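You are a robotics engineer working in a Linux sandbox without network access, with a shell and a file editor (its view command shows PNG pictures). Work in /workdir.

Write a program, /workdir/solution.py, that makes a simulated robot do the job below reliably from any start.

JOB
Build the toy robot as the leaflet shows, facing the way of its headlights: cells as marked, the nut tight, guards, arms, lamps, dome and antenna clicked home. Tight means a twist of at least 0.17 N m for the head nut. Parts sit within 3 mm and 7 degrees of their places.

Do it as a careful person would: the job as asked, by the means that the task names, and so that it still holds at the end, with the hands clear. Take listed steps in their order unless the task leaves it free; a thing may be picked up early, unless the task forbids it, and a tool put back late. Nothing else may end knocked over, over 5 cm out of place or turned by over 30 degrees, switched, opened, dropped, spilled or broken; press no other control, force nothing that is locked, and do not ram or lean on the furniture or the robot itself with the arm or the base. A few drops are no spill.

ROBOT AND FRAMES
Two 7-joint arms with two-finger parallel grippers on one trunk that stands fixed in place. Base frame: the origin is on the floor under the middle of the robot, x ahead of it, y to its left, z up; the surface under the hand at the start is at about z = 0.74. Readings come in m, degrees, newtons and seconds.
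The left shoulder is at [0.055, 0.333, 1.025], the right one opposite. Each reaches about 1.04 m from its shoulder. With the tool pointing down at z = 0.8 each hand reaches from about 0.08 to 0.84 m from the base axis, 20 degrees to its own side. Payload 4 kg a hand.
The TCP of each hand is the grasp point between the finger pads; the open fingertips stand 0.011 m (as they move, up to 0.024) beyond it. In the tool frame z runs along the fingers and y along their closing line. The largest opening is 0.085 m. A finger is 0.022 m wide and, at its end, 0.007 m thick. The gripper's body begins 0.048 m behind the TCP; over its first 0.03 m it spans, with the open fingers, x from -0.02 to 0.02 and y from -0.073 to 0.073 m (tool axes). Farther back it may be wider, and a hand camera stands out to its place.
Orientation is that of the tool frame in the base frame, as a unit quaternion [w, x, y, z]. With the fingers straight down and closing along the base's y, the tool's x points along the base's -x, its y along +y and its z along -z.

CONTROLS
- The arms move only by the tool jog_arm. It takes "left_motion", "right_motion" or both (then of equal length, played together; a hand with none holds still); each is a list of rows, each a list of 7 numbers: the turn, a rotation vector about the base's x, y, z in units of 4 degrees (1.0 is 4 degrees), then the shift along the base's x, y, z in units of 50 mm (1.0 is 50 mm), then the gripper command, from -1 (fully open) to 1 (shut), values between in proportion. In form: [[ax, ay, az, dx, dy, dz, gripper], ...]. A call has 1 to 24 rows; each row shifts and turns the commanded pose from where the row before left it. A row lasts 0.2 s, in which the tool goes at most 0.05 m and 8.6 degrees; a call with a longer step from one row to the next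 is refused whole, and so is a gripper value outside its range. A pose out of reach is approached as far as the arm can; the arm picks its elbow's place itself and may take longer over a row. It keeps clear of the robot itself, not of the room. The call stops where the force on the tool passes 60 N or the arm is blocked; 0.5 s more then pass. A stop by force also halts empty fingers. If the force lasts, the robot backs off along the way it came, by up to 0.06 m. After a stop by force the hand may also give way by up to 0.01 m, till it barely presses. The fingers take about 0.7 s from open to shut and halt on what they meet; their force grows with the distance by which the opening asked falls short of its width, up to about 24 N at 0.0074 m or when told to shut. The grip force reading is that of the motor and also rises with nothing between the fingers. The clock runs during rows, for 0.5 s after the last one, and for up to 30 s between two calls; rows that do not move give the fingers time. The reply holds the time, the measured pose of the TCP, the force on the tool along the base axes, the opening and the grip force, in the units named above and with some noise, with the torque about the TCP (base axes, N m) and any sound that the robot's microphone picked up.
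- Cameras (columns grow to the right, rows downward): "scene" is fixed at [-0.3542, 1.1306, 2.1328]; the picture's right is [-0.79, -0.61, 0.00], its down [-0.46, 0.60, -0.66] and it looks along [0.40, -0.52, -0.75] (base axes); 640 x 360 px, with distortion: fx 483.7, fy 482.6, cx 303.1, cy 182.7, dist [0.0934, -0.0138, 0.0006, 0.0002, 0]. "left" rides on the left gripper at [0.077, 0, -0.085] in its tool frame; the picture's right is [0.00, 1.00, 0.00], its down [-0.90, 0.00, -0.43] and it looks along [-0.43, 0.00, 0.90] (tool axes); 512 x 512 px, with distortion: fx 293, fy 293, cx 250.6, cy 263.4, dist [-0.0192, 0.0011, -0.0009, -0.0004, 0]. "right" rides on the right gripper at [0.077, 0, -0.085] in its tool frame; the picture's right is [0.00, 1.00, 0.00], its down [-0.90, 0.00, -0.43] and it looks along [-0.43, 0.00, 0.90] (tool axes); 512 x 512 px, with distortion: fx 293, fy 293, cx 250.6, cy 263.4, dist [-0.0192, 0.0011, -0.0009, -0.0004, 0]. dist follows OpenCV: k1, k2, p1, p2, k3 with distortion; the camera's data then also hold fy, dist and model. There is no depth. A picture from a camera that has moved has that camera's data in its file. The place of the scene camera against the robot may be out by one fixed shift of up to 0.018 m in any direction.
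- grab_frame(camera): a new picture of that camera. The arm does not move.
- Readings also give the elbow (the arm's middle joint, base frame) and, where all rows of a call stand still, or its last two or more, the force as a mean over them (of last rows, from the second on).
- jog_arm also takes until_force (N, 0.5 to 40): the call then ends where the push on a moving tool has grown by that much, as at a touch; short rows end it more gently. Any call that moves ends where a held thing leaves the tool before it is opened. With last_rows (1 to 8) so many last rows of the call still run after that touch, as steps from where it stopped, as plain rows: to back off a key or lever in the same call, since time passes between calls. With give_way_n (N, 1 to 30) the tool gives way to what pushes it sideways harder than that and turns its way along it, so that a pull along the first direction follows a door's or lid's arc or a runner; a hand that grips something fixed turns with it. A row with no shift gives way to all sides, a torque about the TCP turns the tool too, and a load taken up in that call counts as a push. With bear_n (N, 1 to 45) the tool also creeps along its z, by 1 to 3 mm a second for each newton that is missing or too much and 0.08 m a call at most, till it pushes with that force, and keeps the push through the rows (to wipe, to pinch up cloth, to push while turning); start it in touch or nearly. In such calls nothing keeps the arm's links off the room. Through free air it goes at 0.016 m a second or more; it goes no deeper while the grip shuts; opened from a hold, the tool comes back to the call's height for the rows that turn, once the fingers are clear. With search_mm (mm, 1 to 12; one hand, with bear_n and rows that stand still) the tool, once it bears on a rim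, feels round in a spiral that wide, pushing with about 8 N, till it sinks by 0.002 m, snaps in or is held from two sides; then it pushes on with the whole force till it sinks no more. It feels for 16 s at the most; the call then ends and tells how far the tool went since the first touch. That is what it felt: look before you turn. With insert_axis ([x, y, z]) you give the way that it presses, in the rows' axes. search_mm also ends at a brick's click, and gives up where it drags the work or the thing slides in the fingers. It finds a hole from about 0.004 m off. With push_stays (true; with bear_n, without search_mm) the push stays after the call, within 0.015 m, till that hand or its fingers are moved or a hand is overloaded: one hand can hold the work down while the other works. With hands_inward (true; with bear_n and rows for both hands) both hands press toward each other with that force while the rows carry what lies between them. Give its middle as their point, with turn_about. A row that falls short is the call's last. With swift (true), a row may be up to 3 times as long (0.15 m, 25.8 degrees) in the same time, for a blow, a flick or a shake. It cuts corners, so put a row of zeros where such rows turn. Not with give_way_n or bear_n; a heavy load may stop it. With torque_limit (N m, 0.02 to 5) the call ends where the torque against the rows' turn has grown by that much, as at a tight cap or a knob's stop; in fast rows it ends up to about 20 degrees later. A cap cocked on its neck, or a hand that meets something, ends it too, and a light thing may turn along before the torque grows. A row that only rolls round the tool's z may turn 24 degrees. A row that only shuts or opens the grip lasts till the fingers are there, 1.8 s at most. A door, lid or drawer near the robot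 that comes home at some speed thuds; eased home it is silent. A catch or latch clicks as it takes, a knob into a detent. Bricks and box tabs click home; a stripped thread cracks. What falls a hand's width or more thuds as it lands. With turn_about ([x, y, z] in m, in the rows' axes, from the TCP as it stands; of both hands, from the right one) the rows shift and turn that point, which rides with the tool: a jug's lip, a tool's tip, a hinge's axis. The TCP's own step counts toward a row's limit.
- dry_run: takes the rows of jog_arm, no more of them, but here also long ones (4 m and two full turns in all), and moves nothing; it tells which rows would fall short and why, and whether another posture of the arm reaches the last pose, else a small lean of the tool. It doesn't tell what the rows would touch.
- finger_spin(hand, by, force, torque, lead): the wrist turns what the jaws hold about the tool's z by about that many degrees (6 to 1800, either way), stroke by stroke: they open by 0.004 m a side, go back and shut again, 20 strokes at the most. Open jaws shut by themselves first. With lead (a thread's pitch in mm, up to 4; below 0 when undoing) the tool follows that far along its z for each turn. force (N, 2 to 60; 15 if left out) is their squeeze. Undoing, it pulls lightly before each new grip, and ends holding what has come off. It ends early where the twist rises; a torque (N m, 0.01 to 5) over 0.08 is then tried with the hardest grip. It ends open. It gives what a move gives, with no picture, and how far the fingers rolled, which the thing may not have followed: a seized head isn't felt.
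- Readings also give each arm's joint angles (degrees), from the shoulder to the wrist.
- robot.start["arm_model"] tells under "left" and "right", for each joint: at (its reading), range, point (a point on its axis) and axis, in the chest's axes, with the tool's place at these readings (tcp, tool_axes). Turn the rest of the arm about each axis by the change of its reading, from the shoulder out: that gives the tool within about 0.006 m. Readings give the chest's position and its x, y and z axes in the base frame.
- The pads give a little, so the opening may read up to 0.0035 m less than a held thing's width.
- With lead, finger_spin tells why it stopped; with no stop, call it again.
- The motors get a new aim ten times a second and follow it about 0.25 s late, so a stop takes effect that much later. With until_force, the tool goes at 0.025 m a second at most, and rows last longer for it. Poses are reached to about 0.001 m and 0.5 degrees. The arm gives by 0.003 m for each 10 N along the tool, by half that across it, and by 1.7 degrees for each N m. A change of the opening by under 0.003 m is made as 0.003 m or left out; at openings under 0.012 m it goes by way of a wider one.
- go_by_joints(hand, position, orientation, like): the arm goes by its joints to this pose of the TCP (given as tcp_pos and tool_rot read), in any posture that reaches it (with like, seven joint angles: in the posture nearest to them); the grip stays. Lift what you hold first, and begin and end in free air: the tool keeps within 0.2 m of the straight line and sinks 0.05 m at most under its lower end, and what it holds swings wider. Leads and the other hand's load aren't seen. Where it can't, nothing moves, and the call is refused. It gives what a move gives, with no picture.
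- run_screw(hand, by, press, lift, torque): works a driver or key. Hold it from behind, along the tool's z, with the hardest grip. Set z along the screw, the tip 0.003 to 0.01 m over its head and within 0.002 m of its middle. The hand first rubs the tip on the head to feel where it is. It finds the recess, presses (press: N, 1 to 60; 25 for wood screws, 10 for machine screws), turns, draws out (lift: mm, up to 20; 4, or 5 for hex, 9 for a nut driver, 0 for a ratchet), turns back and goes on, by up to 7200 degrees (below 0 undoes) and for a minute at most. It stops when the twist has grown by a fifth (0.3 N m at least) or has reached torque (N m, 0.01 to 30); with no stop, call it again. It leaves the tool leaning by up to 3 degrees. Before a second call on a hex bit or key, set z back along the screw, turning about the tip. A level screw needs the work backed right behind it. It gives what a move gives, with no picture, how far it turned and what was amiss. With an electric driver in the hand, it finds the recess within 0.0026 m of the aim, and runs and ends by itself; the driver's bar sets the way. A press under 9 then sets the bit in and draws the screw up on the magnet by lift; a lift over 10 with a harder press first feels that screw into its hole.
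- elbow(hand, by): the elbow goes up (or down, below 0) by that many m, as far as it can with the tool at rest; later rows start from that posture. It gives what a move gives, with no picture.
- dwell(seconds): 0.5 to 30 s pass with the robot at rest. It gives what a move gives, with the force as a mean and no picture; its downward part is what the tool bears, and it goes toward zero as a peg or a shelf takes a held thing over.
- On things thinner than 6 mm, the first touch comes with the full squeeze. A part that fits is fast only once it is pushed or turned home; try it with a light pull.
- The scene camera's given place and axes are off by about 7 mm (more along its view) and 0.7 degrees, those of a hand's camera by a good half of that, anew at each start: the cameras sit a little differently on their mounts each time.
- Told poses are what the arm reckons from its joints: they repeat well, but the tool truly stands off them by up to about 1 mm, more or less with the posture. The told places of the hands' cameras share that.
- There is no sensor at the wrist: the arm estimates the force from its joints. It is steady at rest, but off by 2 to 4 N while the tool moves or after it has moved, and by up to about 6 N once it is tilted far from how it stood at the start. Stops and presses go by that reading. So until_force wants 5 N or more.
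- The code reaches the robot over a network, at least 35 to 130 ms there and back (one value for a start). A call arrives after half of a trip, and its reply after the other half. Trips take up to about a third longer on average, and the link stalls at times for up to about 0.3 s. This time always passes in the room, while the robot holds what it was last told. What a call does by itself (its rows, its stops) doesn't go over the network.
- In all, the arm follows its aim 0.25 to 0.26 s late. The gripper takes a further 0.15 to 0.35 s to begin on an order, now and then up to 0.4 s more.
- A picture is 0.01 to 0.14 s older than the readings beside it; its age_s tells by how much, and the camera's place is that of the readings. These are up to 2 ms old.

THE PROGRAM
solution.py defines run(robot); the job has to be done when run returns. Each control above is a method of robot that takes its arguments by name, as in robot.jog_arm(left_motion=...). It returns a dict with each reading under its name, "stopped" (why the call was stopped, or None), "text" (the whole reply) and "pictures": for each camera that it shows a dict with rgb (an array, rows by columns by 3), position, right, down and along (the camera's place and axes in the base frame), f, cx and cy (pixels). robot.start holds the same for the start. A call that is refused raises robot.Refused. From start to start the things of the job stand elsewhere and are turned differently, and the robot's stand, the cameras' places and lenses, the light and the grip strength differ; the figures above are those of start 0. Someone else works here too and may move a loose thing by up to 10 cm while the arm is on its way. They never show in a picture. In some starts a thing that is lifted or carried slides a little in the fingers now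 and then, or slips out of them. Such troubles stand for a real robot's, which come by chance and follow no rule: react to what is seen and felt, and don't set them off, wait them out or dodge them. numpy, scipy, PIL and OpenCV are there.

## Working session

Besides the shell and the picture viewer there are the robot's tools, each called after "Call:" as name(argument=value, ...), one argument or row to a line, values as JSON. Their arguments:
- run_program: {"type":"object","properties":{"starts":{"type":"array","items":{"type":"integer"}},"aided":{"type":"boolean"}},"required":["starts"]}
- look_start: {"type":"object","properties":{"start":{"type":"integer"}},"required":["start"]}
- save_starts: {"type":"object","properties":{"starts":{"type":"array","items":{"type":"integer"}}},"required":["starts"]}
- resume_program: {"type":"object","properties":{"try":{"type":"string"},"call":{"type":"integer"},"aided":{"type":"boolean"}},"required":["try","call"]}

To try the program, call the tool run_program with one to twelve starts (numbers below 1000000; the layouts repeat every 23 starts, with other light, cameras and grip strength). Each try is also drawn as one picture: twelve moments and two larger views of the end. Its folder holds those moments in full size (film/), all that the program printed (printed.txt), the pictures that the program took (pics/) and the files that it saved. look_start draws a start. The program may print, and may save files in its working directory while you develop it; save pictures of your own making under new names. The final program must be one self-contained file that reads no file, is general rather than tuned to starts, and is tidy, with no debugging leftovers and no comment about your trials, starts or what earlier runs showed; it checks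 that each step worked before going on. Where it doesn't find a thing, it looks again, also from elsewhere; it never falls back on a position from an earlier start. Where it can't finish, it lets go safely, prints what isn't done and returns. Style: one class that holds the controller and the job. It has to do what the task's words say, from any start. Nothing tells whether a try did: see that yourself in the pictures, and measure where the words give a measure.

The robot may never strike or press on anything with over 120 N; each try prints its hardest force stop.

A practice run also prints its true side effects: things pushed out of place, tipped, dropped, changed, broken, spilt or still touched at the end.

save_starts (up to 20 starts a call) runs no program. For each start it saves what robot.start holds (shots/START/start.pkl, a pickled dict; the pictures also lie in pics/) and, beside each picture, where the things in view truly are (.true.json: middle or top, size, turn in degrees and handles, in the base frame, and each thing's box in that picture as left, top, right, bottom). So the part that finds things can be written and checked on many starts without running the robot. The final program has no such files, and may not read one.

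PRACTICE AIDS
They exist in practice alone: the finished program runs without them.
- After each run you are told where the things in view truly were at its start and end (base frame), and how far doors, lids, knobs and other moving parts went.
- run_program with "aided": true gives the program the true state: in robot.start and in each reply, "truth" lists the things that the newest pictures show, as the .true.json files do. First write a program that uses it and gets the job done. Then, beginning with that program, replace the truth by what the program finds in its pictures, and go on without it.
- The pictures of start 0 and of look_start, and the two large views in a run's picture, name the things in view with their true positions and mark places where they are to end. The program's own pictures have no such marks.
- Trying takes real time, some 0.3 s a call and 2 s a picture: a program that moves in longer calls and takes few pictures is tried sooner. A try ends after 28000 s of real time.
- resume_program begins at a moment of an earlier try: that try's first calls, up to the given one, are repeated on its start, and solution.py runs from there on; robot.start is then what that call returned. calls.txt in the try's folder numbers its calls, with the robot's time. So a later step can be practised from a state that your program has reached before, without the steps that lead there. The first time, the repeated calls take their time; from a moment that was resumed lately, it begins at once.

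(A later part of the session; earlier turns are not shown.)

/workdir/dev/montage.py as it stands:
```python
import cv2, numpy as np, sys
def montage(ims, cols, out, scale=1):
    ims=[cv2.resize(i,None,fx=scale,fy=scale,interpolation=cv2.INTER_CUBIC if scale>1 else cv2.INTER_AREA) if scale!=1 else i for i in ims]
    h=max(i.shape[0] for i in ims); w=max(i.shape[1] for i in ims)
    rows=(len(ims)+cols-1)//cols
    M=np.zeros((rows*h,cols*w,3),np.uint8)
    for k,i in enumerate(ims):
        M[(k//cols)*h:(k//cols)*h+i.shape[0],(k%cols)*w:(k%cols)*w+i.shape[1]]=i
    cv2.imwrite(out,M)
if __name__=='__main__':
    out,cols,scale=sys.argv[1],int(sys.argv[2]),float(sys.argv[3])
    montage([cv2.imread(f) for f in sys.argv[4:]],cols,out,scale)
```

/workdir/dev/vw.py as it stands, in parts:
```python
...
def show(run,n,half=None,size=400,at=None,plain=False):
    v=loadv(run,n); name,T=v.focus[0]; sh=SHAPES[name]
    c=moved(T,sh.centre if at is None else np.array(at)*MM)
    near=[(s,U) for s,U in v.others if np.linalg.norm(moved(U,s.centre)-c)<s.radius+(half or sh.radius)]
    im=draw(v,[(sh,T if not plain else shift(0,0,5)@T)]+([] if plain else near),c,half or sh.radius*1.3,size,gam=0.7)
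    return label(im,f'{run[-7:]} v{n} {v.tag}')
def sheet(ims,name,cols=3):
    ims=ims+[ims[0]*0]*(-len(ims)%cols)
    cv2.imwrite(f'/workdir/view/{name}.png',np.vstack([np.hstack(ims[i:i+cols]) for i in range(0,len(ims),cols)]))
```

```bash
cd /workdir; cat dev/dbg.py dev/build.py dev/S.py dev/p1.py dev/py; cat dev/p1a.txt dev/p1b.txt
```

```text
import pickle, time, sys, traceback, os
np.set_printoptions(precision=2, suppress=True, linewidth=200)
cv2.setNumThreads(1)
LOG = open('log.txt', 'w', buffering=1)
def say(*a): print(*a, file=LOG)
B = None
ROBOT = [None]
NV = [0]
def _wrap_fit():
    global fit
    plain = fit
    def logged(shape, guess, prior, views, bodies, *a, **k):
        f = plain(shape, guess, prior, views, bodies, *a, **k)
        B.lastfits.append(f); del B.lastfits[:-12]
        return f
    fit = logged
def d6(A, Bb, frame=None):
    d = offset(A, Bb); R = np.eye(3) if frame is None else frame[:3, :3]
    return '[%.1f %.1f %.1f | %.1f %.1f %.1f]' % (*(d[:3] @ R * 1000), *np.degrees(d[3:] @ R))
class Dbg(ToyBuilder):
    ncalls = 0; lastfits = []; cur = ''
    def call(self, control, **a):
        me = self
        class Spy:
            def __getattr__(_, name):
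                def f(**k):
                    r = getattr(ROBOT[0], name)(**k); me.ncalls += 1; t = r['text']
                    extra = [l for l in t.split('\n') if not any(l.startswith(k) for k in ('time', 'left_', 'right_', 'chest', 'truth', 'left joints', 'right joints', 'stopped in'))]
                    h = k.get('hand') or ('left' if 'left_motion' in k else 'right')
                    if name == 'dwell' and me.held: h = me.held.hand
                    if r['stopped'] or name not in ('jog_arm', 'dwell', 'elbow') or 'bear_n' in k or 'heard' in t:
                        st = (r['stopped'] or '').replace('the force on the tool changed by as much as was asked; the commanded pose now lies on the row\'s line, as far along as the tool got', 'touch').replace('stopped in ', '')
                        say('      #%d t=%.0f %s %s %s F=%s Tq=%s z=%.1f w=%.1f | %s' % (me.ncalls, r['time'], name, {q: v for q, v in k.items() if 'motion' not in q and q != 'insert_axis'}, st, np.array(r[h + '_contact_force']), np.array(r[h + '_ft_torque']), r[h + '_tcp_pos'][2] * 1000, r[h + '_grip_width'] * 1000, ' '.join(extra)[:400]))
                    return r
                return f
        self.robot = Spy()
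        try: return super().call(control, **a)
        except InterruptedError as e: say('    !!', e); raise
        finally: self.robot = ROBOT[0]
    def recover(self, part):
        r = super().recover(part); say('    RECOVER', part.kind.name, r, part.last, part.T[:3, 3] if r else ''); return r
    def look(self, hand):
        v = super().look(hand); self.ncalls += 1; NV[0] += 1; v.n = NV[0]
        self.lastview = v
        return v
    def keep(self, v, tag, focus):
        if not hasattr(v, 'n'): return
        parts = [(p.kind.name, p.T, p is focus) for p in [*self.toy.values(), *self.loose] if p.T is not None]
        cv2.imwrite('v%03d.png' % v.n, v.image[:, :, ::-1])
        pickle.dump(dict(tag=self.cur + ' ' + tag, camera=v.camera, tool=v.tool, focal=v.focal, centre=v.centre, white=v.white, hand=v.hand, width=self.width(v.hand), parts=parts, fixtures=[T for _, T in self.fixtures], truth=self.state.get('truth')), open('v%03d_%s.pkl' % (v.n, tag), 'wb'))
    def travel(self, hand, goal, opening=None):
        r = super().travel(hand, goal, opening)
        if not r: say('    TRAVEL FAILED', hand, goal[:3, 3], d6(goal, self.tool(hand)), self.state[hand + '_joint angles'], postures(hand, goal))
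        return r
    def survey(self):
        super().survey(); say('survey t=%.0f cpu=%.0f' % (self.state['time'], time.process_time()), 'base', self.toy['base'].T[:2, 3], round(heading(self.toy['base'].T)), 'missing', [p.kind.name for p in self.loose if p.T is None])
    def mount(self, step):
        self.cur = step.label; say('== %s  #%d t=%.0f cpu=%.0f' % (step.label, self.ncalls, self.state['time'], time.process_time()))
        return super().mount(step)
    def take(self, part, move):
        a, b = move.start @ move.hold, move.goal @ move.hold
        say('  take %s %s cost %.1f lean %.0f/%.0f open %.0f at %s' % (part.kind.name, move.hand, move.cost, angle(a[:3, 2], -UP), angle(b[:3, 2], -UP), move.opening * 1000, part.T[:3, 3]))
        r = super().take(part, move); say('  taken', r, 'w=%.1f/%.1f' % (self.width(move.hand) * 1000, move.width * 1000)); return r
    def inspect(self, part, view):
        T = part.T; r = super().inspect(part, view); say('    v%d inspect' % view.n, r, d6(part.T, T), 'm=%.2f' % self.lastfits[-1].match); self.keep(view, 'inspect', part); return r
    def regard_held(self, view):
        h = self.held.hold; r = super().regard_held(view)
        say('    v%d held %s m=%.2f n=%d' % (view.n, d6(inverse(self.held.hold), inverse(h)), self.lastfits[-1].match, self.lastfits[-1].seen)); self.keep(view, 'held', self.held); return r
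    def track(self, view, parent=None):
        T = self.toy['base'].T; P = parent and inverse(T) @ parent.T; self.lastfits.clear(); r = super().track(view, parent); T2 = self.toy['base'].T
        say('    v%d toy %s m=%.2f' % (view.n, d6(T2, T, T), self.lastfits[0].match), ('parent %s m=%.2f' % (d6(inverse(T2) @ parent.T, P), self.lastfits[-1].match)) if len(self.lastfits) > 1 else '')
        if self.held: self.keep(view, 'held', self.held)
        return r
    def insert(self, step, move):
        r = super().insert(step, move); say('  inserted', r, 'height %.1f' % (getattr(self, 'height', 0) * 1000), 'F', np.array(self.state[move.hand + '_contact_force'])); return r
    def check(self, step, part, view):
        r = super().check(step, part, view); seat = nearest_alike(part.kind, self.toy[step.parent].T @ step.seat, part.T)
        say('  v%d CHECK %s %s %s m=%.2f' % (view.n, step.label, r, d6(part.T, seat, self.toy['base'].T), max(f.match for f in self.lastfits[1:]))); self.keep(view, 'check', part); return r

def run(robot):
    global B
    ROBOT[0] = robot; _wrap_fit(); B = Dbg(robot)
    try: B.build(); print('built')
    except Exception as e: say(traceback.format_exc()); print('EXC', B.cur, repr(e))
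    print('t=%.0f cpu=%.0f' % (B.state['time'], time.process_time()))
import glob,sys
def source(upto='z'):
    return ''.join(open(f).read() for f in sorted(glob.glob('/workdir/src/*.py')) if f.split('/')[-1][0]<=upto)
if __name__=='__main__':
    s=source()
    if len(sys.argv)>1: s+='\n\n'+open(sys.argv[1]).read()
    open('/workdir/solution.py','w').write(s)
import sys,glob,os; sys.path.insert(0,'/workdir/dev')
os.environ.setdefault('OPENBLAS_NUM_THREADS','1')
import linecache
_src=''.join(open(_f).read() for _f in sorted(glob.glob('/workdir/src/*.py')))
linecache.cache['SRC']=(len(_src),None,_src.splitlines(True),'SRC')
exec(compile(_src,'SRC','exec'))
cv2.setNumThreads(1)
np.set_printoptions(precision=4,suppress=True,linewidth=160)
from V import *
def desc(m):
    a,b=m.start@m.hold,m.goal@m.hold
    return '%.1f%s %d/%d w%d'%(m.cost,m.hand[0],angle(a[:3,2],-UP),angle(b[:3,2],-UP)*-np.sign(b[2,0]+1e-9),m.width*1000)
PJ={h:postures(h,PARKS[h]) for h in HANDS}
def routes(room,part,m,st,J):
    out=''
    get=backed_off(m.start@m.hold,.055); put=shift(0,0,st.depth+.03)@m.goal@m.hold
    L=[hand_points(.085),hand_points(.085,m.opening),hand_points(m.opening)]
    H=np.r_[hand_points(m.width),moved(inverse(m.hold),part.kind.shape.cloud[::7])]
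    t=time.time(); n=[]
    for a,b,l,r in ((PARKS[m.hand],get,L,room[0]),(shift(0,0,.025)@m.start@m.hold,put,[H]*3,room[1]),(backed_off(m.goal@m.hold,.045),PARKS[m.hand],L[::-1],room[2])):
        legs=route(r,m.hand,postures(m.hand,a)[0],a,b,l); n.append(legs and '%d.%d'%(len(legs)-2,sum(map(len,legs))))
    return n,time.time()-t
def plan_all(s,verbose=True):
    mat,lf,out,cams=pickle.load(open(f'det{s}.pkl','rb')); mat=mat.T
    loose=[f for f in out if f.name!='base']; toy={'base':('base',out[0].T)}; res=[]; t00=time.time()
    for st in STEPS:
        t=time.time(); f=[f for f in loose if f.name==st.kind.name][0]; loose=[g for g in loose if g is not f]
        B=[(LEAFLET,lf.T),(STANDS,mat)]+[(SHAPES[g.name],g.T) for g in loose]+[(SHAPES[n],T) for n,T in toy.values()]
        R=lambda extra:room_round(mat,B+extra,PJ,MAT_TOP+.06)
        room=R([]); goals,fines=seats(st,toy[st.parent][1]); part=Record(kind=st.kind,T=f.T,shunned=[])
        direct=lambda T:best_move(part,room,T,goals,fines,st.depth+.03,st.label=='nut')
        m=direct(f.T); r=st.label+' '
        toy[st.label]=(f.name,toy[st.parent][1]@st.seat)
        if st.gate:
            p=best_press(R([(st.kind.shape,toy[st.label][1])]),moved(toy[st.label][1],st.click*UP))
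            if verbose or p.cost>2.5: res.append('press %.1f%s %d'%(p.cost,p.hand[0],angle(p.tool[:3,2],-UP)))
        if m.cost<6.5:
            n,tr=routes([R([(st.kind.shape,f.T)]),room,R([(st.kind.shape,toy[st.label][1])])],part,m,st,PJ)
            if verbose or m.cost>4.5 or st.gate or None in n or tr>3: res.append(r+desc(m)+(' x%.0f'%(m.hold[0,3]*1000) if st.gate else '')+(' %s %.1fs'%(n,tr) if verbose or None in n or tr>3 else ''))
            continue
        v=best_stopover(part,room,free_spot(R([(st.kind.shape,f.T)])),m.cost,lambda T:direct(T).cost)
        res.append(r.upper()+'(%d) direct %.1f via %s %.0fs'%(angle(f.T[:3,2],UP),m.cost,desc(v)+' up%d'%angle(v.goal[:3,2],UP) if np.isfinite(v.cost) else 'NONE',time.time()-t))
    print(s,'%.0fs'%(time.time()-t00),out[0].T[:2,3].round(2),round(heading(out[0].T)),', '.join(res),flush=True)
if __name__=='__main__':
    for s in map(int,sys.argv[1:]): plan_all(s,s==0)
#!/bin/bash
cd /workdir/dev; PYTHONPATH=/workdir/dev:$PYTHONPATH exec python "$@"
0 41s [0.46 0.12] -93 left guard 2.3r 9/8 w23 ['1.28', '2.36', '2.32'] 0.6s, right guard 1.9r 8/8 w23 ['1.14', '2.38', '2.28'] 0.6s, right cell 2.7r 0/45 w50 ['2.28', '2.46', '3.37'] 1.0s, left cell 2.0l 6/30 w50 ['1.13', '1.30', '1.20'] 0.7s, cover 2.7l 26/26 w66 ['1.15', '1.29', '1.23'] 0.4s, waist ring 2.3l 35/44 w45 ['1.26', '1.43', '1.18'] 0.5s, torso 1.7l 9/8 w46 ['1.20', '1.25', '1.23'] 0.6s, backpack 1.3l 0/0 w36 ['2.29', '2.39', '1.17'] 0.9s, panel 3.0r 0/0 w52 ['1.30', '1.30', '1.17'] 0.7s, neck ring 1.4r 0/0 w33 ['2.34', '2.30', '1.20'] 0.5s, head 0.2l 0/0 w46 ['1.13', '1.21', '1.18'] 0.5s, nut 1.7r 0/0 w24 ['2.31', '1.26', '1.18'] 0.5s, press infl 0, LEFT ARM (14) direct inf via 3.1r 18/18 w16 up0 3s, press infl 0, RIGHT ARM (8) direct inf via 2.7l 1/8 w16 up0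 1s, left claw 2.4l 8/-9 w18 ['2.30', '1.30', '1.25'] 0.6s, right claw 2.4r 13/-9 w18 ['1.16', '1.19', '1.16'] 0.4s, green lamp 2.2r 2/0 w14 ['2.32', '3.30', '1.27'] 0.7s, red lamp 2.6l 0/0 w14 ['1.19', '1.41', '1.32'] 0.5s, dome 0.9r 0/0 w41 ['2.30', '1.27', '1.17'] 0.5s, antenna 2.4l 27/-26 w13 ['2.39', '2.38', '1.26'] 0.8s
2 21s [0.63 0.19] 0 press infl 0, LEFT ARM (0) direct inf via 6.8l 0/0 w16 up0 1s, press infl 0, right arm 5.3r 18/22 w16 x41, RIGHT CLAW (18) direct inf via 4.6l 5/-17 w18 up0 1s, RED LAMP (89) direct 7.2 via 6.9r 35/-53 w14 up0 2s
3 32s [0.63 0.06] 2 press infl 0, LEFT ARM (0) direct inf via 7.3r 9/-8 w16 up0 2s, press infl 0, RIGHT ARM (89) direct inf via 9.9r 1/0 w16 up90 12s
6 83s [0.42 0.14] 180 BACKPACK (91) direct inf via 7.3r 19/-53 w36 up17 65s, press infl 0, left arm 1.7l 17/-18 w16 x47, press infl 0, right arm 2.1l 18/-18 w16 x47, green lamp 4.6r 8/-81 w14
7 53s [0.58 0.02] -14 LEFT GUARD (0) direct inf via NONE 24s, BACKPACK (90) direct inf via 4.5r 36/-54 w29 up0 9s, press infl 0, LEFT ARM (0) direct inf via 7.2r 0/0 w16 up0 1s, press infl 0, RIGHT ARM (4) direct inf via 5.9l 4/0 w16 up0 1s, green lamp 5.3l 62/26 w14
9 18s [0.52 0.16] -19 press infl 0, left arm 3.7l 17/17 w16 x47, press infl 0, right arm 2.2r 9/-8 w16 x44
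10 47s [0.46 0.03] -162 NUT (89) direct inf via 6.6l 46/-44 w24 up0 2s, press infl 0, left arm 1.7r 18/-18 w16 x47, press infl 0, right arm 4.3r 24/18 w16 x48, GREEN LAMP (89) direct inf via 7.5l 0/-72 w14 up17 6s
11 23s [0.53 0.13] 4 NUT (87) direct inf via 5.8l 36/-53 w24 up0 2s, press infl 0, LEFT ARM (4) direct inf via 3.5l 5/8 w16 up0 1s, press infl 0, right arm 2.6l 18/-17 w16 x47, left claw 6.2l 9/17 w32, GREEN LAMP (89) direct inf via 8.3l 44/45 w14 up0 2s, RED LAMP (89) direct inf via 7.3l 26/-62 w14 up0 2s
12 20s [0.42 0.02] -179 press infl 0, left arm 1.9r 18/-18 w16 x47, press infl 0, RIGHT ARM (4) direct inf via 2.2r 4/0 w16 up0 1s, RED LAMP (89) direct inf via 7.9l 26/-62 w14 up0 2s
14 29s [0.46 0.19] -95 right cell 6.0l 30/45 w50, NUT (88) direct inf via 5.8r 25/-62 w24 up0 2s, press infl 0, left arm 1.7r 17/-17 w16 x47, press infl 0, RIGHT ARM (92) direct inf via 6.8l 29/50 w16 up17 8s, GREEN LAMP (88) direct inf via 6.9l 34/-53 w14 up0 1s, RED LAMP (84) direct inf via 7.1r 30/-53 w14 up0 2s
16 52s [0.45 0.14] 75 LEFT GUARD (30) direct inf via NONE 23s, NUT (88) direct inf via 5.3l 34/-53 w24 up0 2s, press infl 0, LEFT ARM (84) direct 7.1 via 7.6r 39/45 w16 up0 2s, press infl 0, RIGHT ARM (0) direct inf via 2.2r 0/0 w16 up0 1s, GREEN LAMP (89) direct inf via 7.9r 26/-63 w14 up0 2s, RED LAMP (89) direct inf via 10.4l 9/8 w14 up90 9s
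20 32s [0.67 0.06] -155 right guard 5.5l 27/27 w23, NUT (0) direct inf via NONE 0s, press infl 0, LEFT ARM (8) direct inf via 3.5r 18/27 w16 up0 1s, press infl 0, right arm 3.3r 22/-18 w16 x48, GREEN LAMP (89) direct inf via 5.4r 9/-8 w14 up90 8s, RED LAMP (89) direct inf via 6.1r 8/-62 w14 up17 6s, ANTENNA (0) direct inf via NONE 1s
```

```bash
cd /workdir; ls runs | tail -20; cat dev/vw.py dev/V.py dev/lg.py; ls runs/010_start9 | head -20; cat src/e_render.py
```

```text
008_start0
008_start10
008_start11
008_start12
008_start14
008_start16
008_start2
008_start20
008_start3
008_start6
008_start7
008_start9
009_start12
009_start9
010_start32
010_start35
010_start48
010_start51
010_start53
010_start57
from V import *
import glob,sys
def loadv(run,n,tag='*'):
    f=sorted(glob.glob(f'/workdir/runs/{run}/v{n:03d}_{tag}.pkl'))[0]; d=pickle.load(open(f,'rb'))
    v=Record(image=cv2.imread(f'/workdir/runs/{run}/v{n:03d}.png')[:,:,::-1].copy(),camera=d['camera'],tool=d['tool'],focal=d['focal'],centre=d['centre'],white=d['white'],hand=d['hand'],fingers=fing(round(d['width'],4)),slack=5e-5,width=d['width'])
    v.tones=colour_index(v,v.image).astype(np.int32); v.tag=d['tag']; v.parts=d['parts']; v.mat=d['fixtures'][1]; v.fix=[(LEAFLET,d['fixtures'][0]),(STANDS,v.mat)]
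    v.focus=[(n,T) for n,T,f in d['parts'] if f]; v.others=[(SHAPES[n],T) for n,T,f in d['parts'] if not f]
    return v
def show(run,n,half=None,size=400,at=None,plain=False):
    v=loadv(run,n); name,T=v.focus[0]; sh=SHAPES[name]
    c=moved(T,sh.centre if at is None else np.array(at)*MM)
    near=[(s,U) for s,U in v.others if np.linalg.norm(moved(U,s.centre)-c)<s.radius+(half or sh.radius)]
    im=draw(v,[(sh,T if not plain else shift(0,0,5)@T)]+([] if plain else near),c,half or sh.radius*1.3,size,gam=0.7)
    return label(im,f'{run[-7:]} v{n} {v.tag}')
def sheet(ims,name,cols=3):
    ims=ims+[ims[0]*0]*(-len(ims)%cols)
    cv2.imwrite(f'/workdir/view/{name}.png',np.vstack([np.hstack(ims[i:i+cols]) for i in range(0,len(ims),cols)]))
from S import *
import pickle,geo,time,functools
from montage import montage
@functools.lru_cache(None)
def fing(w): return mesh(finger_pieces(w),20)
def mkview(p,cam=None):
    K=geo.camK(p); m=cv2.initUndistortRectifyMap(K,np.array(p['dist']),None,K,p['rgb'].shape[1::-1],cv2.CV_32FC1)
    im=cv2.remap(p['rgb'],*m,cv2.INTER_CUBIC,borderMode=cv2.BORDER_REPLICATE)
    h=p['hand']; c=pose(p['position'],Rotation.from_matrix(geo.camR(p)).as_matrix())
    return Record(image=im,camera=(c if cam is None else cam).copy(),focal=np.array([p['f'],p['fy']]),centre=np.array([p['cx'],p['cy']]),hand=h,tool=c@inverse(MOUNT),told=c@inverse(MOUNT),opening=p['widths'][h],fingers=fing(round(p['widths'][h],4)),name=p.get('name'),truth=p.get('truth'),white=np.ones(3),slack=0.0005)
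def load(s,run='008'): return [mkview(p) for p in pickle.load(open(f'/workdir/runs/{run}_start{s}/log.pkl','rb'))]
def draw(view,bodies,c=None,half=None,size=330,others=[],gam=0.8):
    s0,T0=bodies[0]
    c=moved(T0,s0.centre) if c is None else np.array(c); half=half or s0.radius*1.15
    uv,d=project(view,c); r=half/max(d,.01)*293; s=size/(2*r)
    M=np.array([[-s,0,size/2+s*uv[0]],[0,-s,size/2+s*uv[1]]])
    im=cv2.warpAffine((255*(np.clip(view.image,0,255)/255)**gam)[:,:,::-1].astype(np.uint8),M,(size,size),flags=cv2.INTER_CUBIC)
    for k,(sh,T) in enumerate(bodies):
        o=outline(view,sh,T,bystanders(view,sh,T,bodies+others),max(1,5/s))
        if o is None: continue
        for p in project(view,moved(T,o.points))[0]@M[:,:2].T+M[:,2]:
            cv2.circle(im,(int(p[0]*16),int(p[1]*16)),12,(0,255,0) if k==0 else (255,255,0),-1,cv2.LINE_AA,4)
    return im
def at(x,y,z,yaw): return shift(x,y,z)@turn(2,yaw)
def label(im,t): cv2.putText(im,t,(2,12),0,0.42,(0,0,0),3); cv2.putText(im,t,(2,12),0,0.42,(255,255,255),1); return im
_load=load
def load(s,run='008'):
    V=_load(s,run)
    for h in HANDS:
        w=whiteness([v for v in V if v.hand==h])
        for v in V:
            if v.hand==h: v.white=w
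    return V
PAL=np.array([(255,0,255),(110,130,140),(60,110,170),(255,140,40),(140,0,0),(0,0,255),(0,200,0),(0,128,255),(0,230,255),(220,220,220),(0,0,0),(190,255,220),(130,90,130),(0,130,150),(200,0,200),(40,40,40)],np.uint8)
def classes(v):
    F=COLOUR_FITS[colour_index(v,v.image)].copy(); F[...,0]=.3; return PAL[F.argmax(-1)]
import sys,re
def nums(s): return [float(x) for x in re.findall(r'-?\d+\.\d',s)]
run=sys.argv[1]; only=sys.argv[2:]
import glob
for d in sorted(glob.glob(f'/workdir/runs/{run}*/log.txt')):
    print('#####',d.split('/')[-2]); t=open(d).read()
    for blk in re.split(r'(?m)^(?===)',t):
        L=blk.split('\n'); head=L[0]
        if only and not any(o in head for o in only): continue
        out=[]; bad=False
        for l in L[1:]:
            m=re.search(r'\[([^\]]*\|[^\]]*)\] m=(\S+)',l); big=False
            if m:
                v=nums(m.group(1)); big=max(map(abs,v[:3]))>1.8 or max(map(abs,v[3:]))>2.5 or float(m.group(2))<0.4
            if 'False' in l or 'FAIL' in l or '!!' in l or 'RECOVER' in l or 'Error' in l or 'thud' in l or 'crack' in l: bad=True
            if re.match(r'\s+v\d+ (held|toy|inspect)',l) and not big and 'False' not in l: continue
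            if l.startswith('  File') or '~~' in l or l.startswith('    return') or l.startswith('    raise') or l.startswith('    if') or l.startswith('    try') or l.startswith('Traceback') or l.startswith('  taken True') or not l: continue
            l=re.sub(r' Tq=\[[^\]]*\]','',l); l=re.sub(r' +',' ',l).replace("jog_arm ",'').replace("'",'')
            if big and 'CHECK' in l: bad=True
            out.append(l[:170])
        if bad or only or head.startswith('survey'): print(head); print('\n'.join(out))

# ---------------------------------------------------------------- drawing shapes into a view

def project(view, points):
    """Pixels and depths of world points."""
    local = (np.asarray(points) - view.camera[:3, 3]) @ view.camera[:3, :3]
    return view.focal * local[..., :2] / np.maximum(local[..., 2:], 1e-3) + view.centre, local[..., 2]


def rays(view, pixels):
    flat = (np.asarray(pixels, float) - view.centre) / view.focal
    return unit(np.concatenate([flat, np.ones(flat.shape[:-1] + (1,))], axis=-1) @ view.camera[:3, :3].T)


def at_height(view, pixels, z):
    d = rays(view, pixels)
    return view.camera[:3, 3] + d * (z - view.camera[2, 3]) / np.minimum(d[..., 2:], -1e-3)


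def window(view, shape, T, margin):
    """The pixel box (left, top, right, bottom) round a shape, or None if it is out of view."""
    pixels, depth = project(view, moved(T, shape.corners))
    pixels = pixels[depth > 0.02]
    if not len(pixels):
        return None
    size = view.image.shape[1::-1]
    low = np.clip(np.floor(pixels.min(0) - margin), 0, size).astype(int)
    high = np.clip(np.ceil(pixels.max(0) + margin), 0, size).astype(int)
    return None if np.any(high - low <= margin) else np.r_[low, high]


def spans(first, last):
    """For ranges of integers: the range that each member belongs to, and the member."""
    count = np.maximum(last - first + 1, 0)
    owner = np.repeat(np.arange(len(count)), count)
    return owner, np.arange(len(owner)) - np.repeat(np.cumsum(count) - count - first, count)


def render(view, bodies, box, step=1):
    """The nearest face at every step-th pixel of the box; face -1 stands for nothing."""
    corners = np.concatenate([moved(T, s.points)[s.faces] for s, T in bodies])
    normals = np.concatenate([s.normals @ T[:3, :3].T for s, T in bodies])
    levels = np.sum(normals * corners[:, 0], axis=1)
    pixels, depth = project(view, corners)
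    pixels = (pixels - box[:2]) / step
    width, height = (box[2:] - box[:2] + step - 1) // step
    clearance = normals @ view.camera[:3, 3] - levels
    keep = np.flatnonzero((clearance > 1e-6) & (depth.min(1) > 0.012) & (pixels[..., 0].max(1) >= 0)
                          & (pixels[..., 0].min(1) <= width))
    tri = pixels[keep]
    tri = np.take_along_axis(tri, np.argsort(tri[..., 1], axis=1)[..., None], axis=1)
    face, row = spans(np.ceil(np.maximum(tri[:, 0, 1], 0)).astype(int),
                      np.floor(np.minimum(tri[:, 2, 1], height - 1)).astype(int))
    (x0, y0), (x1, y1), (x2, y2) = tri[face].transpose(1, 2, 0)
    long = x0 + (x2 - x0) * (row - y0) / (y2 - y0 + 1e-9)
    short = np.where(row < y1, x0 + (x1 - x0) * (row - y0) / (y1 - y0 + 1e-9),
                     x1 + (x2 - x1) * (row - y1) / (y2 - y1 + 1e-9))
    line, column = spans(np.ceil(np.clip(np.minimum(long, short), 0, width)).astype(int),
                         np.floor(np.clip(np.maximum(long, short), -1, width - 1)).astype(int))
    face = keep[face]
    slope = -(normals[face] @ view.camera[:3, :3]) / clearance[face, None]
    start = (slope[:, 0] * (box[0] - view.centre[0]) / view.focal[0]
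             + slope[:, 1] * (box[1] + step * row - view.centre[1]) / view.focal[1] + slope[:, 2])
    nearness = start[line] + (slope[:, 0] * step / view.focal[0])[line] * column
    keys = np.full(width * height, -1)
    np.maximum.at(keys, (row * width)[line] + column, (nearness * 1e6).astype(np.int64) << 20 | face[line])
    return Record(face=np.where(keys < 0, -1, keys & 0xFFFFF).reshape(height, width), box=box, step=step,
                  normals=np.r_[normals, [UP]], levels=np.r_[levels, -10.0],
                  materials=np.concatenate([s.materials for s, _ in bodies] + [[MATERIAL["other"]]]),
                  body=np.concatenate([np.full(len(s.faces), k) for k, (s, _) in enumerate(bodies)] + [[-1]]))


def outline(view, shape, T, others, spacing=2.5):
    """Points on the visible edges of a shape, with the materials to their two sides."""
    box = window(view, shape, T, 5)
    if box is None:
        return None
    eye = moved(inverse(T), view.camera[:3, 3])
    facing = np.sum(shape.normals * (eye - shape.points[shape.faces[:, 0]]), axis=1)[shape.beside] > 0
    edges = shape.edges[(facing[:, 0] != facing[:, 1]) | (shape.sharp & facing[:, 0])]
    ends, depth = project(view, moved(T, shape.points[edges]))
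    along = ends[:, 1] - ends[:, 0]
    length = np.minimum(np.linalg.norm(along, axis=1), 900) * (depth.min(1) > 0.02) / spacing
    reached = np.r_[0, np.cumsum(length)]
    edge, tick = spans(np.ceil(reached[:-1]).astype(int), np.ceil(reached[1:]).astype(int) - 1)
    share = ((tick - reached[edge]) / length[edge])[:, None]
    points = (1 - share) * shape.points[edges[edge, 0]] + share * shape.points[edges[edge, 1]]
    world = moved(T, points)
    normal = unit(along[edge])[:, ::-1] * (1, -1)
    probes = project(view, world)[0][:, None] + np.array([-1.3, 1.3, -3.0, 3.0])[:, None] * normal[:, None]
    probes = np.round(probes).astype(int) - box[:2]
    inside = np.all((probes >= 0) & (probes < box[2:] - box[:2]), axis=(1, 2))
    drawn = render(view, [(shape, T)] + others, box)
    face = drawn.face[tuple(np.clip(probes, 0, box[2:] - box[:2] - 1)[..., ::-1].transpose(2, 0, 1))]
    normals, materials, body = drawn.normals[face], drawn.materials[face], drawn.body[face]
    above = np.sum(normals * world[:, None], axis=2) - drawn.levels[face]
    reach = 0.8 * MM + 2.5 * np.linalg.norm(world - view.camera[:3, 3], axis=1, keepdims=True) / view.focal[0]
    own = (np.abs(above) < reach) & (body == 0)
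    crease = own[:, 0] & own[:, 1] & (materials[:, 0] == materials[:, 1])
    keep = inside & own[:, :2].any(1) & np.all(above[:, :2] > -reach, axis=1)
    keep &= np.all(materials != MATERIAL["hand"], axis=1)
    keep &= ~crease | (np.sum(normals[:, 0] * normals[:, 1], axis=1) < 0.86)
    plain = np.all((materials[:, :2] == materials[:, 2:]) & (np.sum(normals[:, :2] * normals[:, 2:], axis=2) > 0.8), axis=1)
    return Record(points=points[keep], normal=normal[keep], materials=materials[keep, :2], plain=plain[keep],
                  edges=edges[edge][keep], share=share[keep]) if keep.sum() > 3 else None
ls: cannot access 'runs/010_start9': No such file or directory
```

View /workdir/start0/pics/000_scene.png

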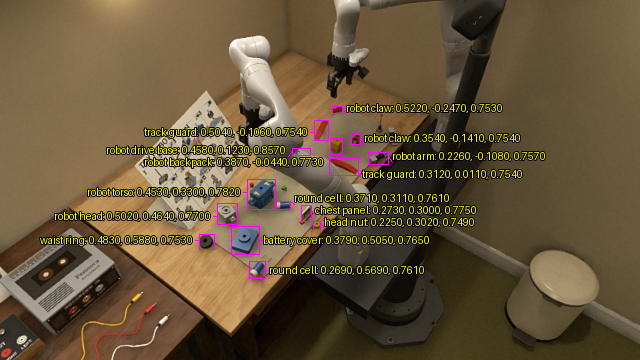

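```bash
cd /workdir; for r in runs/010_start*; do echo $r; ls $r/*.pkl | tail -3 | tr '\n' ' '; echo; done; dev/py lg.py 010 "left arm" | cut -c1-200 | head -90
```

```text
runs/010_start32
runs/010_start32/v097_held.pkl runs/010_start32/v098_held.pkl runs/010_start32/v099_check.pkl 
runs/010_start35
runs/010_start35/v019_held.pkl runs/010_start35/v020_check.pkl runs/010_start35/v021_inspect.pkl 
runs/010_start48
runs/010_start48/v079_held.pkl runs/010_start48/v080_check.pkl runs/010_start48/v081_inspect.pkl 
runs/010_start51
runs/010_start51/v057_held.pkl runs/010_start51/v059_inspect.pkl runs/010_start51/v060_held.pkl 
runs/010_start53
runs/010_start53/v112_held.pkl runs/010_start53/v113_held.pkl runs/010_start53/v114_held.pkl 
runs/010_start57
runs/010_start57/v081_held.pkl runs/010_start57/v082_held.pkl runs/010_start57/v083_check.pkl 
##### 010_start32
== left arm  #411 t=869 cpu=47
 take arm left cost 1.4 lean 9/9 open 28 at [ 0.56 -0.23 0.75]
 v64 held [0.8 -0.1 2.3 | -0.4 2.6 0.3] m=0.71 n=173
 inserted True height -1.6 F [0. 0.6 3.8]
 #440 t=918 {bear_n: 22} F=[-0.3 0.2 2.4] z=862.9 w=17.9 | 
 v65 CHECK left arm False [-0.1 -1.1 13.9 | 2.2 1.3 1.5] m=0.55
 v66 CHECK left arm False [-0.1 -0.9 13.7 | 1.5 0.9 1.2] m=0.59
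##### 010_start35
##### 010_start48
== left arm  #414 t=888 cpu=44
 take arm left cost 1.8 lean 9/9 open 28 at [ 0.63 -0.12 0.75]
 inserted True height -0.1 F [-1.5 1.3 3.1]
 #443 t=934 {bear_n: 22} F=[ 1.7 2.3 17.1] z=901.0 w=18.0 | 
 v62 CHECK left arm False [-0.1 0.6 5.5 | 0.5 2.0 -0.0] m=0.67
 v63 CHECK left arm False [-0.5 0.4 2.9 | 0.0 2.8 -0.0] m=0.69
##### 010_start51
##### 010_start53
== left arm  #480 t=997 cpu=76
 take arm left cost 2.0 lean 5/0 open 28 at [ 0.44 -0.13 0.75]
 inserted True height -1.9 F [-3.5 0.9 1.7]
 #509 t=1044 {bear_n: 22} F=[1.6 0.9 9. ] z=869.2 w=18.0 | 
 v71 CHECK left arm False [-0.0 -0.5 5.6 | 4.0 -1.5 1.8] m=0.55
 v72 CHECK left arm False [-0.2 -0.8 5.7 | 3.3 -1.1 2.1] m=0.54
##### 010_start57
== left arm  #465 t=956 cpu=53
 take arm left cost 1.8 lean 10/9 open 22 at [ 0.42 -0.16 0.75]
 inserted True height -0.4 F [-0.6 0.7 2.3]
 #493 t=1001 {bear_n: 22} F=[-0.8 2.7 17.4] z=902.1 w=18.1 | the right upper arm leant on something, up to 8 N
 v70 CHECK left arm False [-0.5 0.2 4.5 | 0.5 4.0 -0.0] m=0.66
 v71 CHECK left arm False [-0.5 0.2 4.3 | 0.6 4.0 -0.1] m=0.66
```

```bash
cd /workdir; cat > dev/t3.py <<'E'
from vw import *
ims=[show('010_start48',n,half=0.09,size=480,plain=p) for n,p in ((60,True),(61,True),(62,True),(63,True),(79,True),(80,True))]
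sheet(ims,'a')
E
dev/py t3.py
```

```text
(no output)
```

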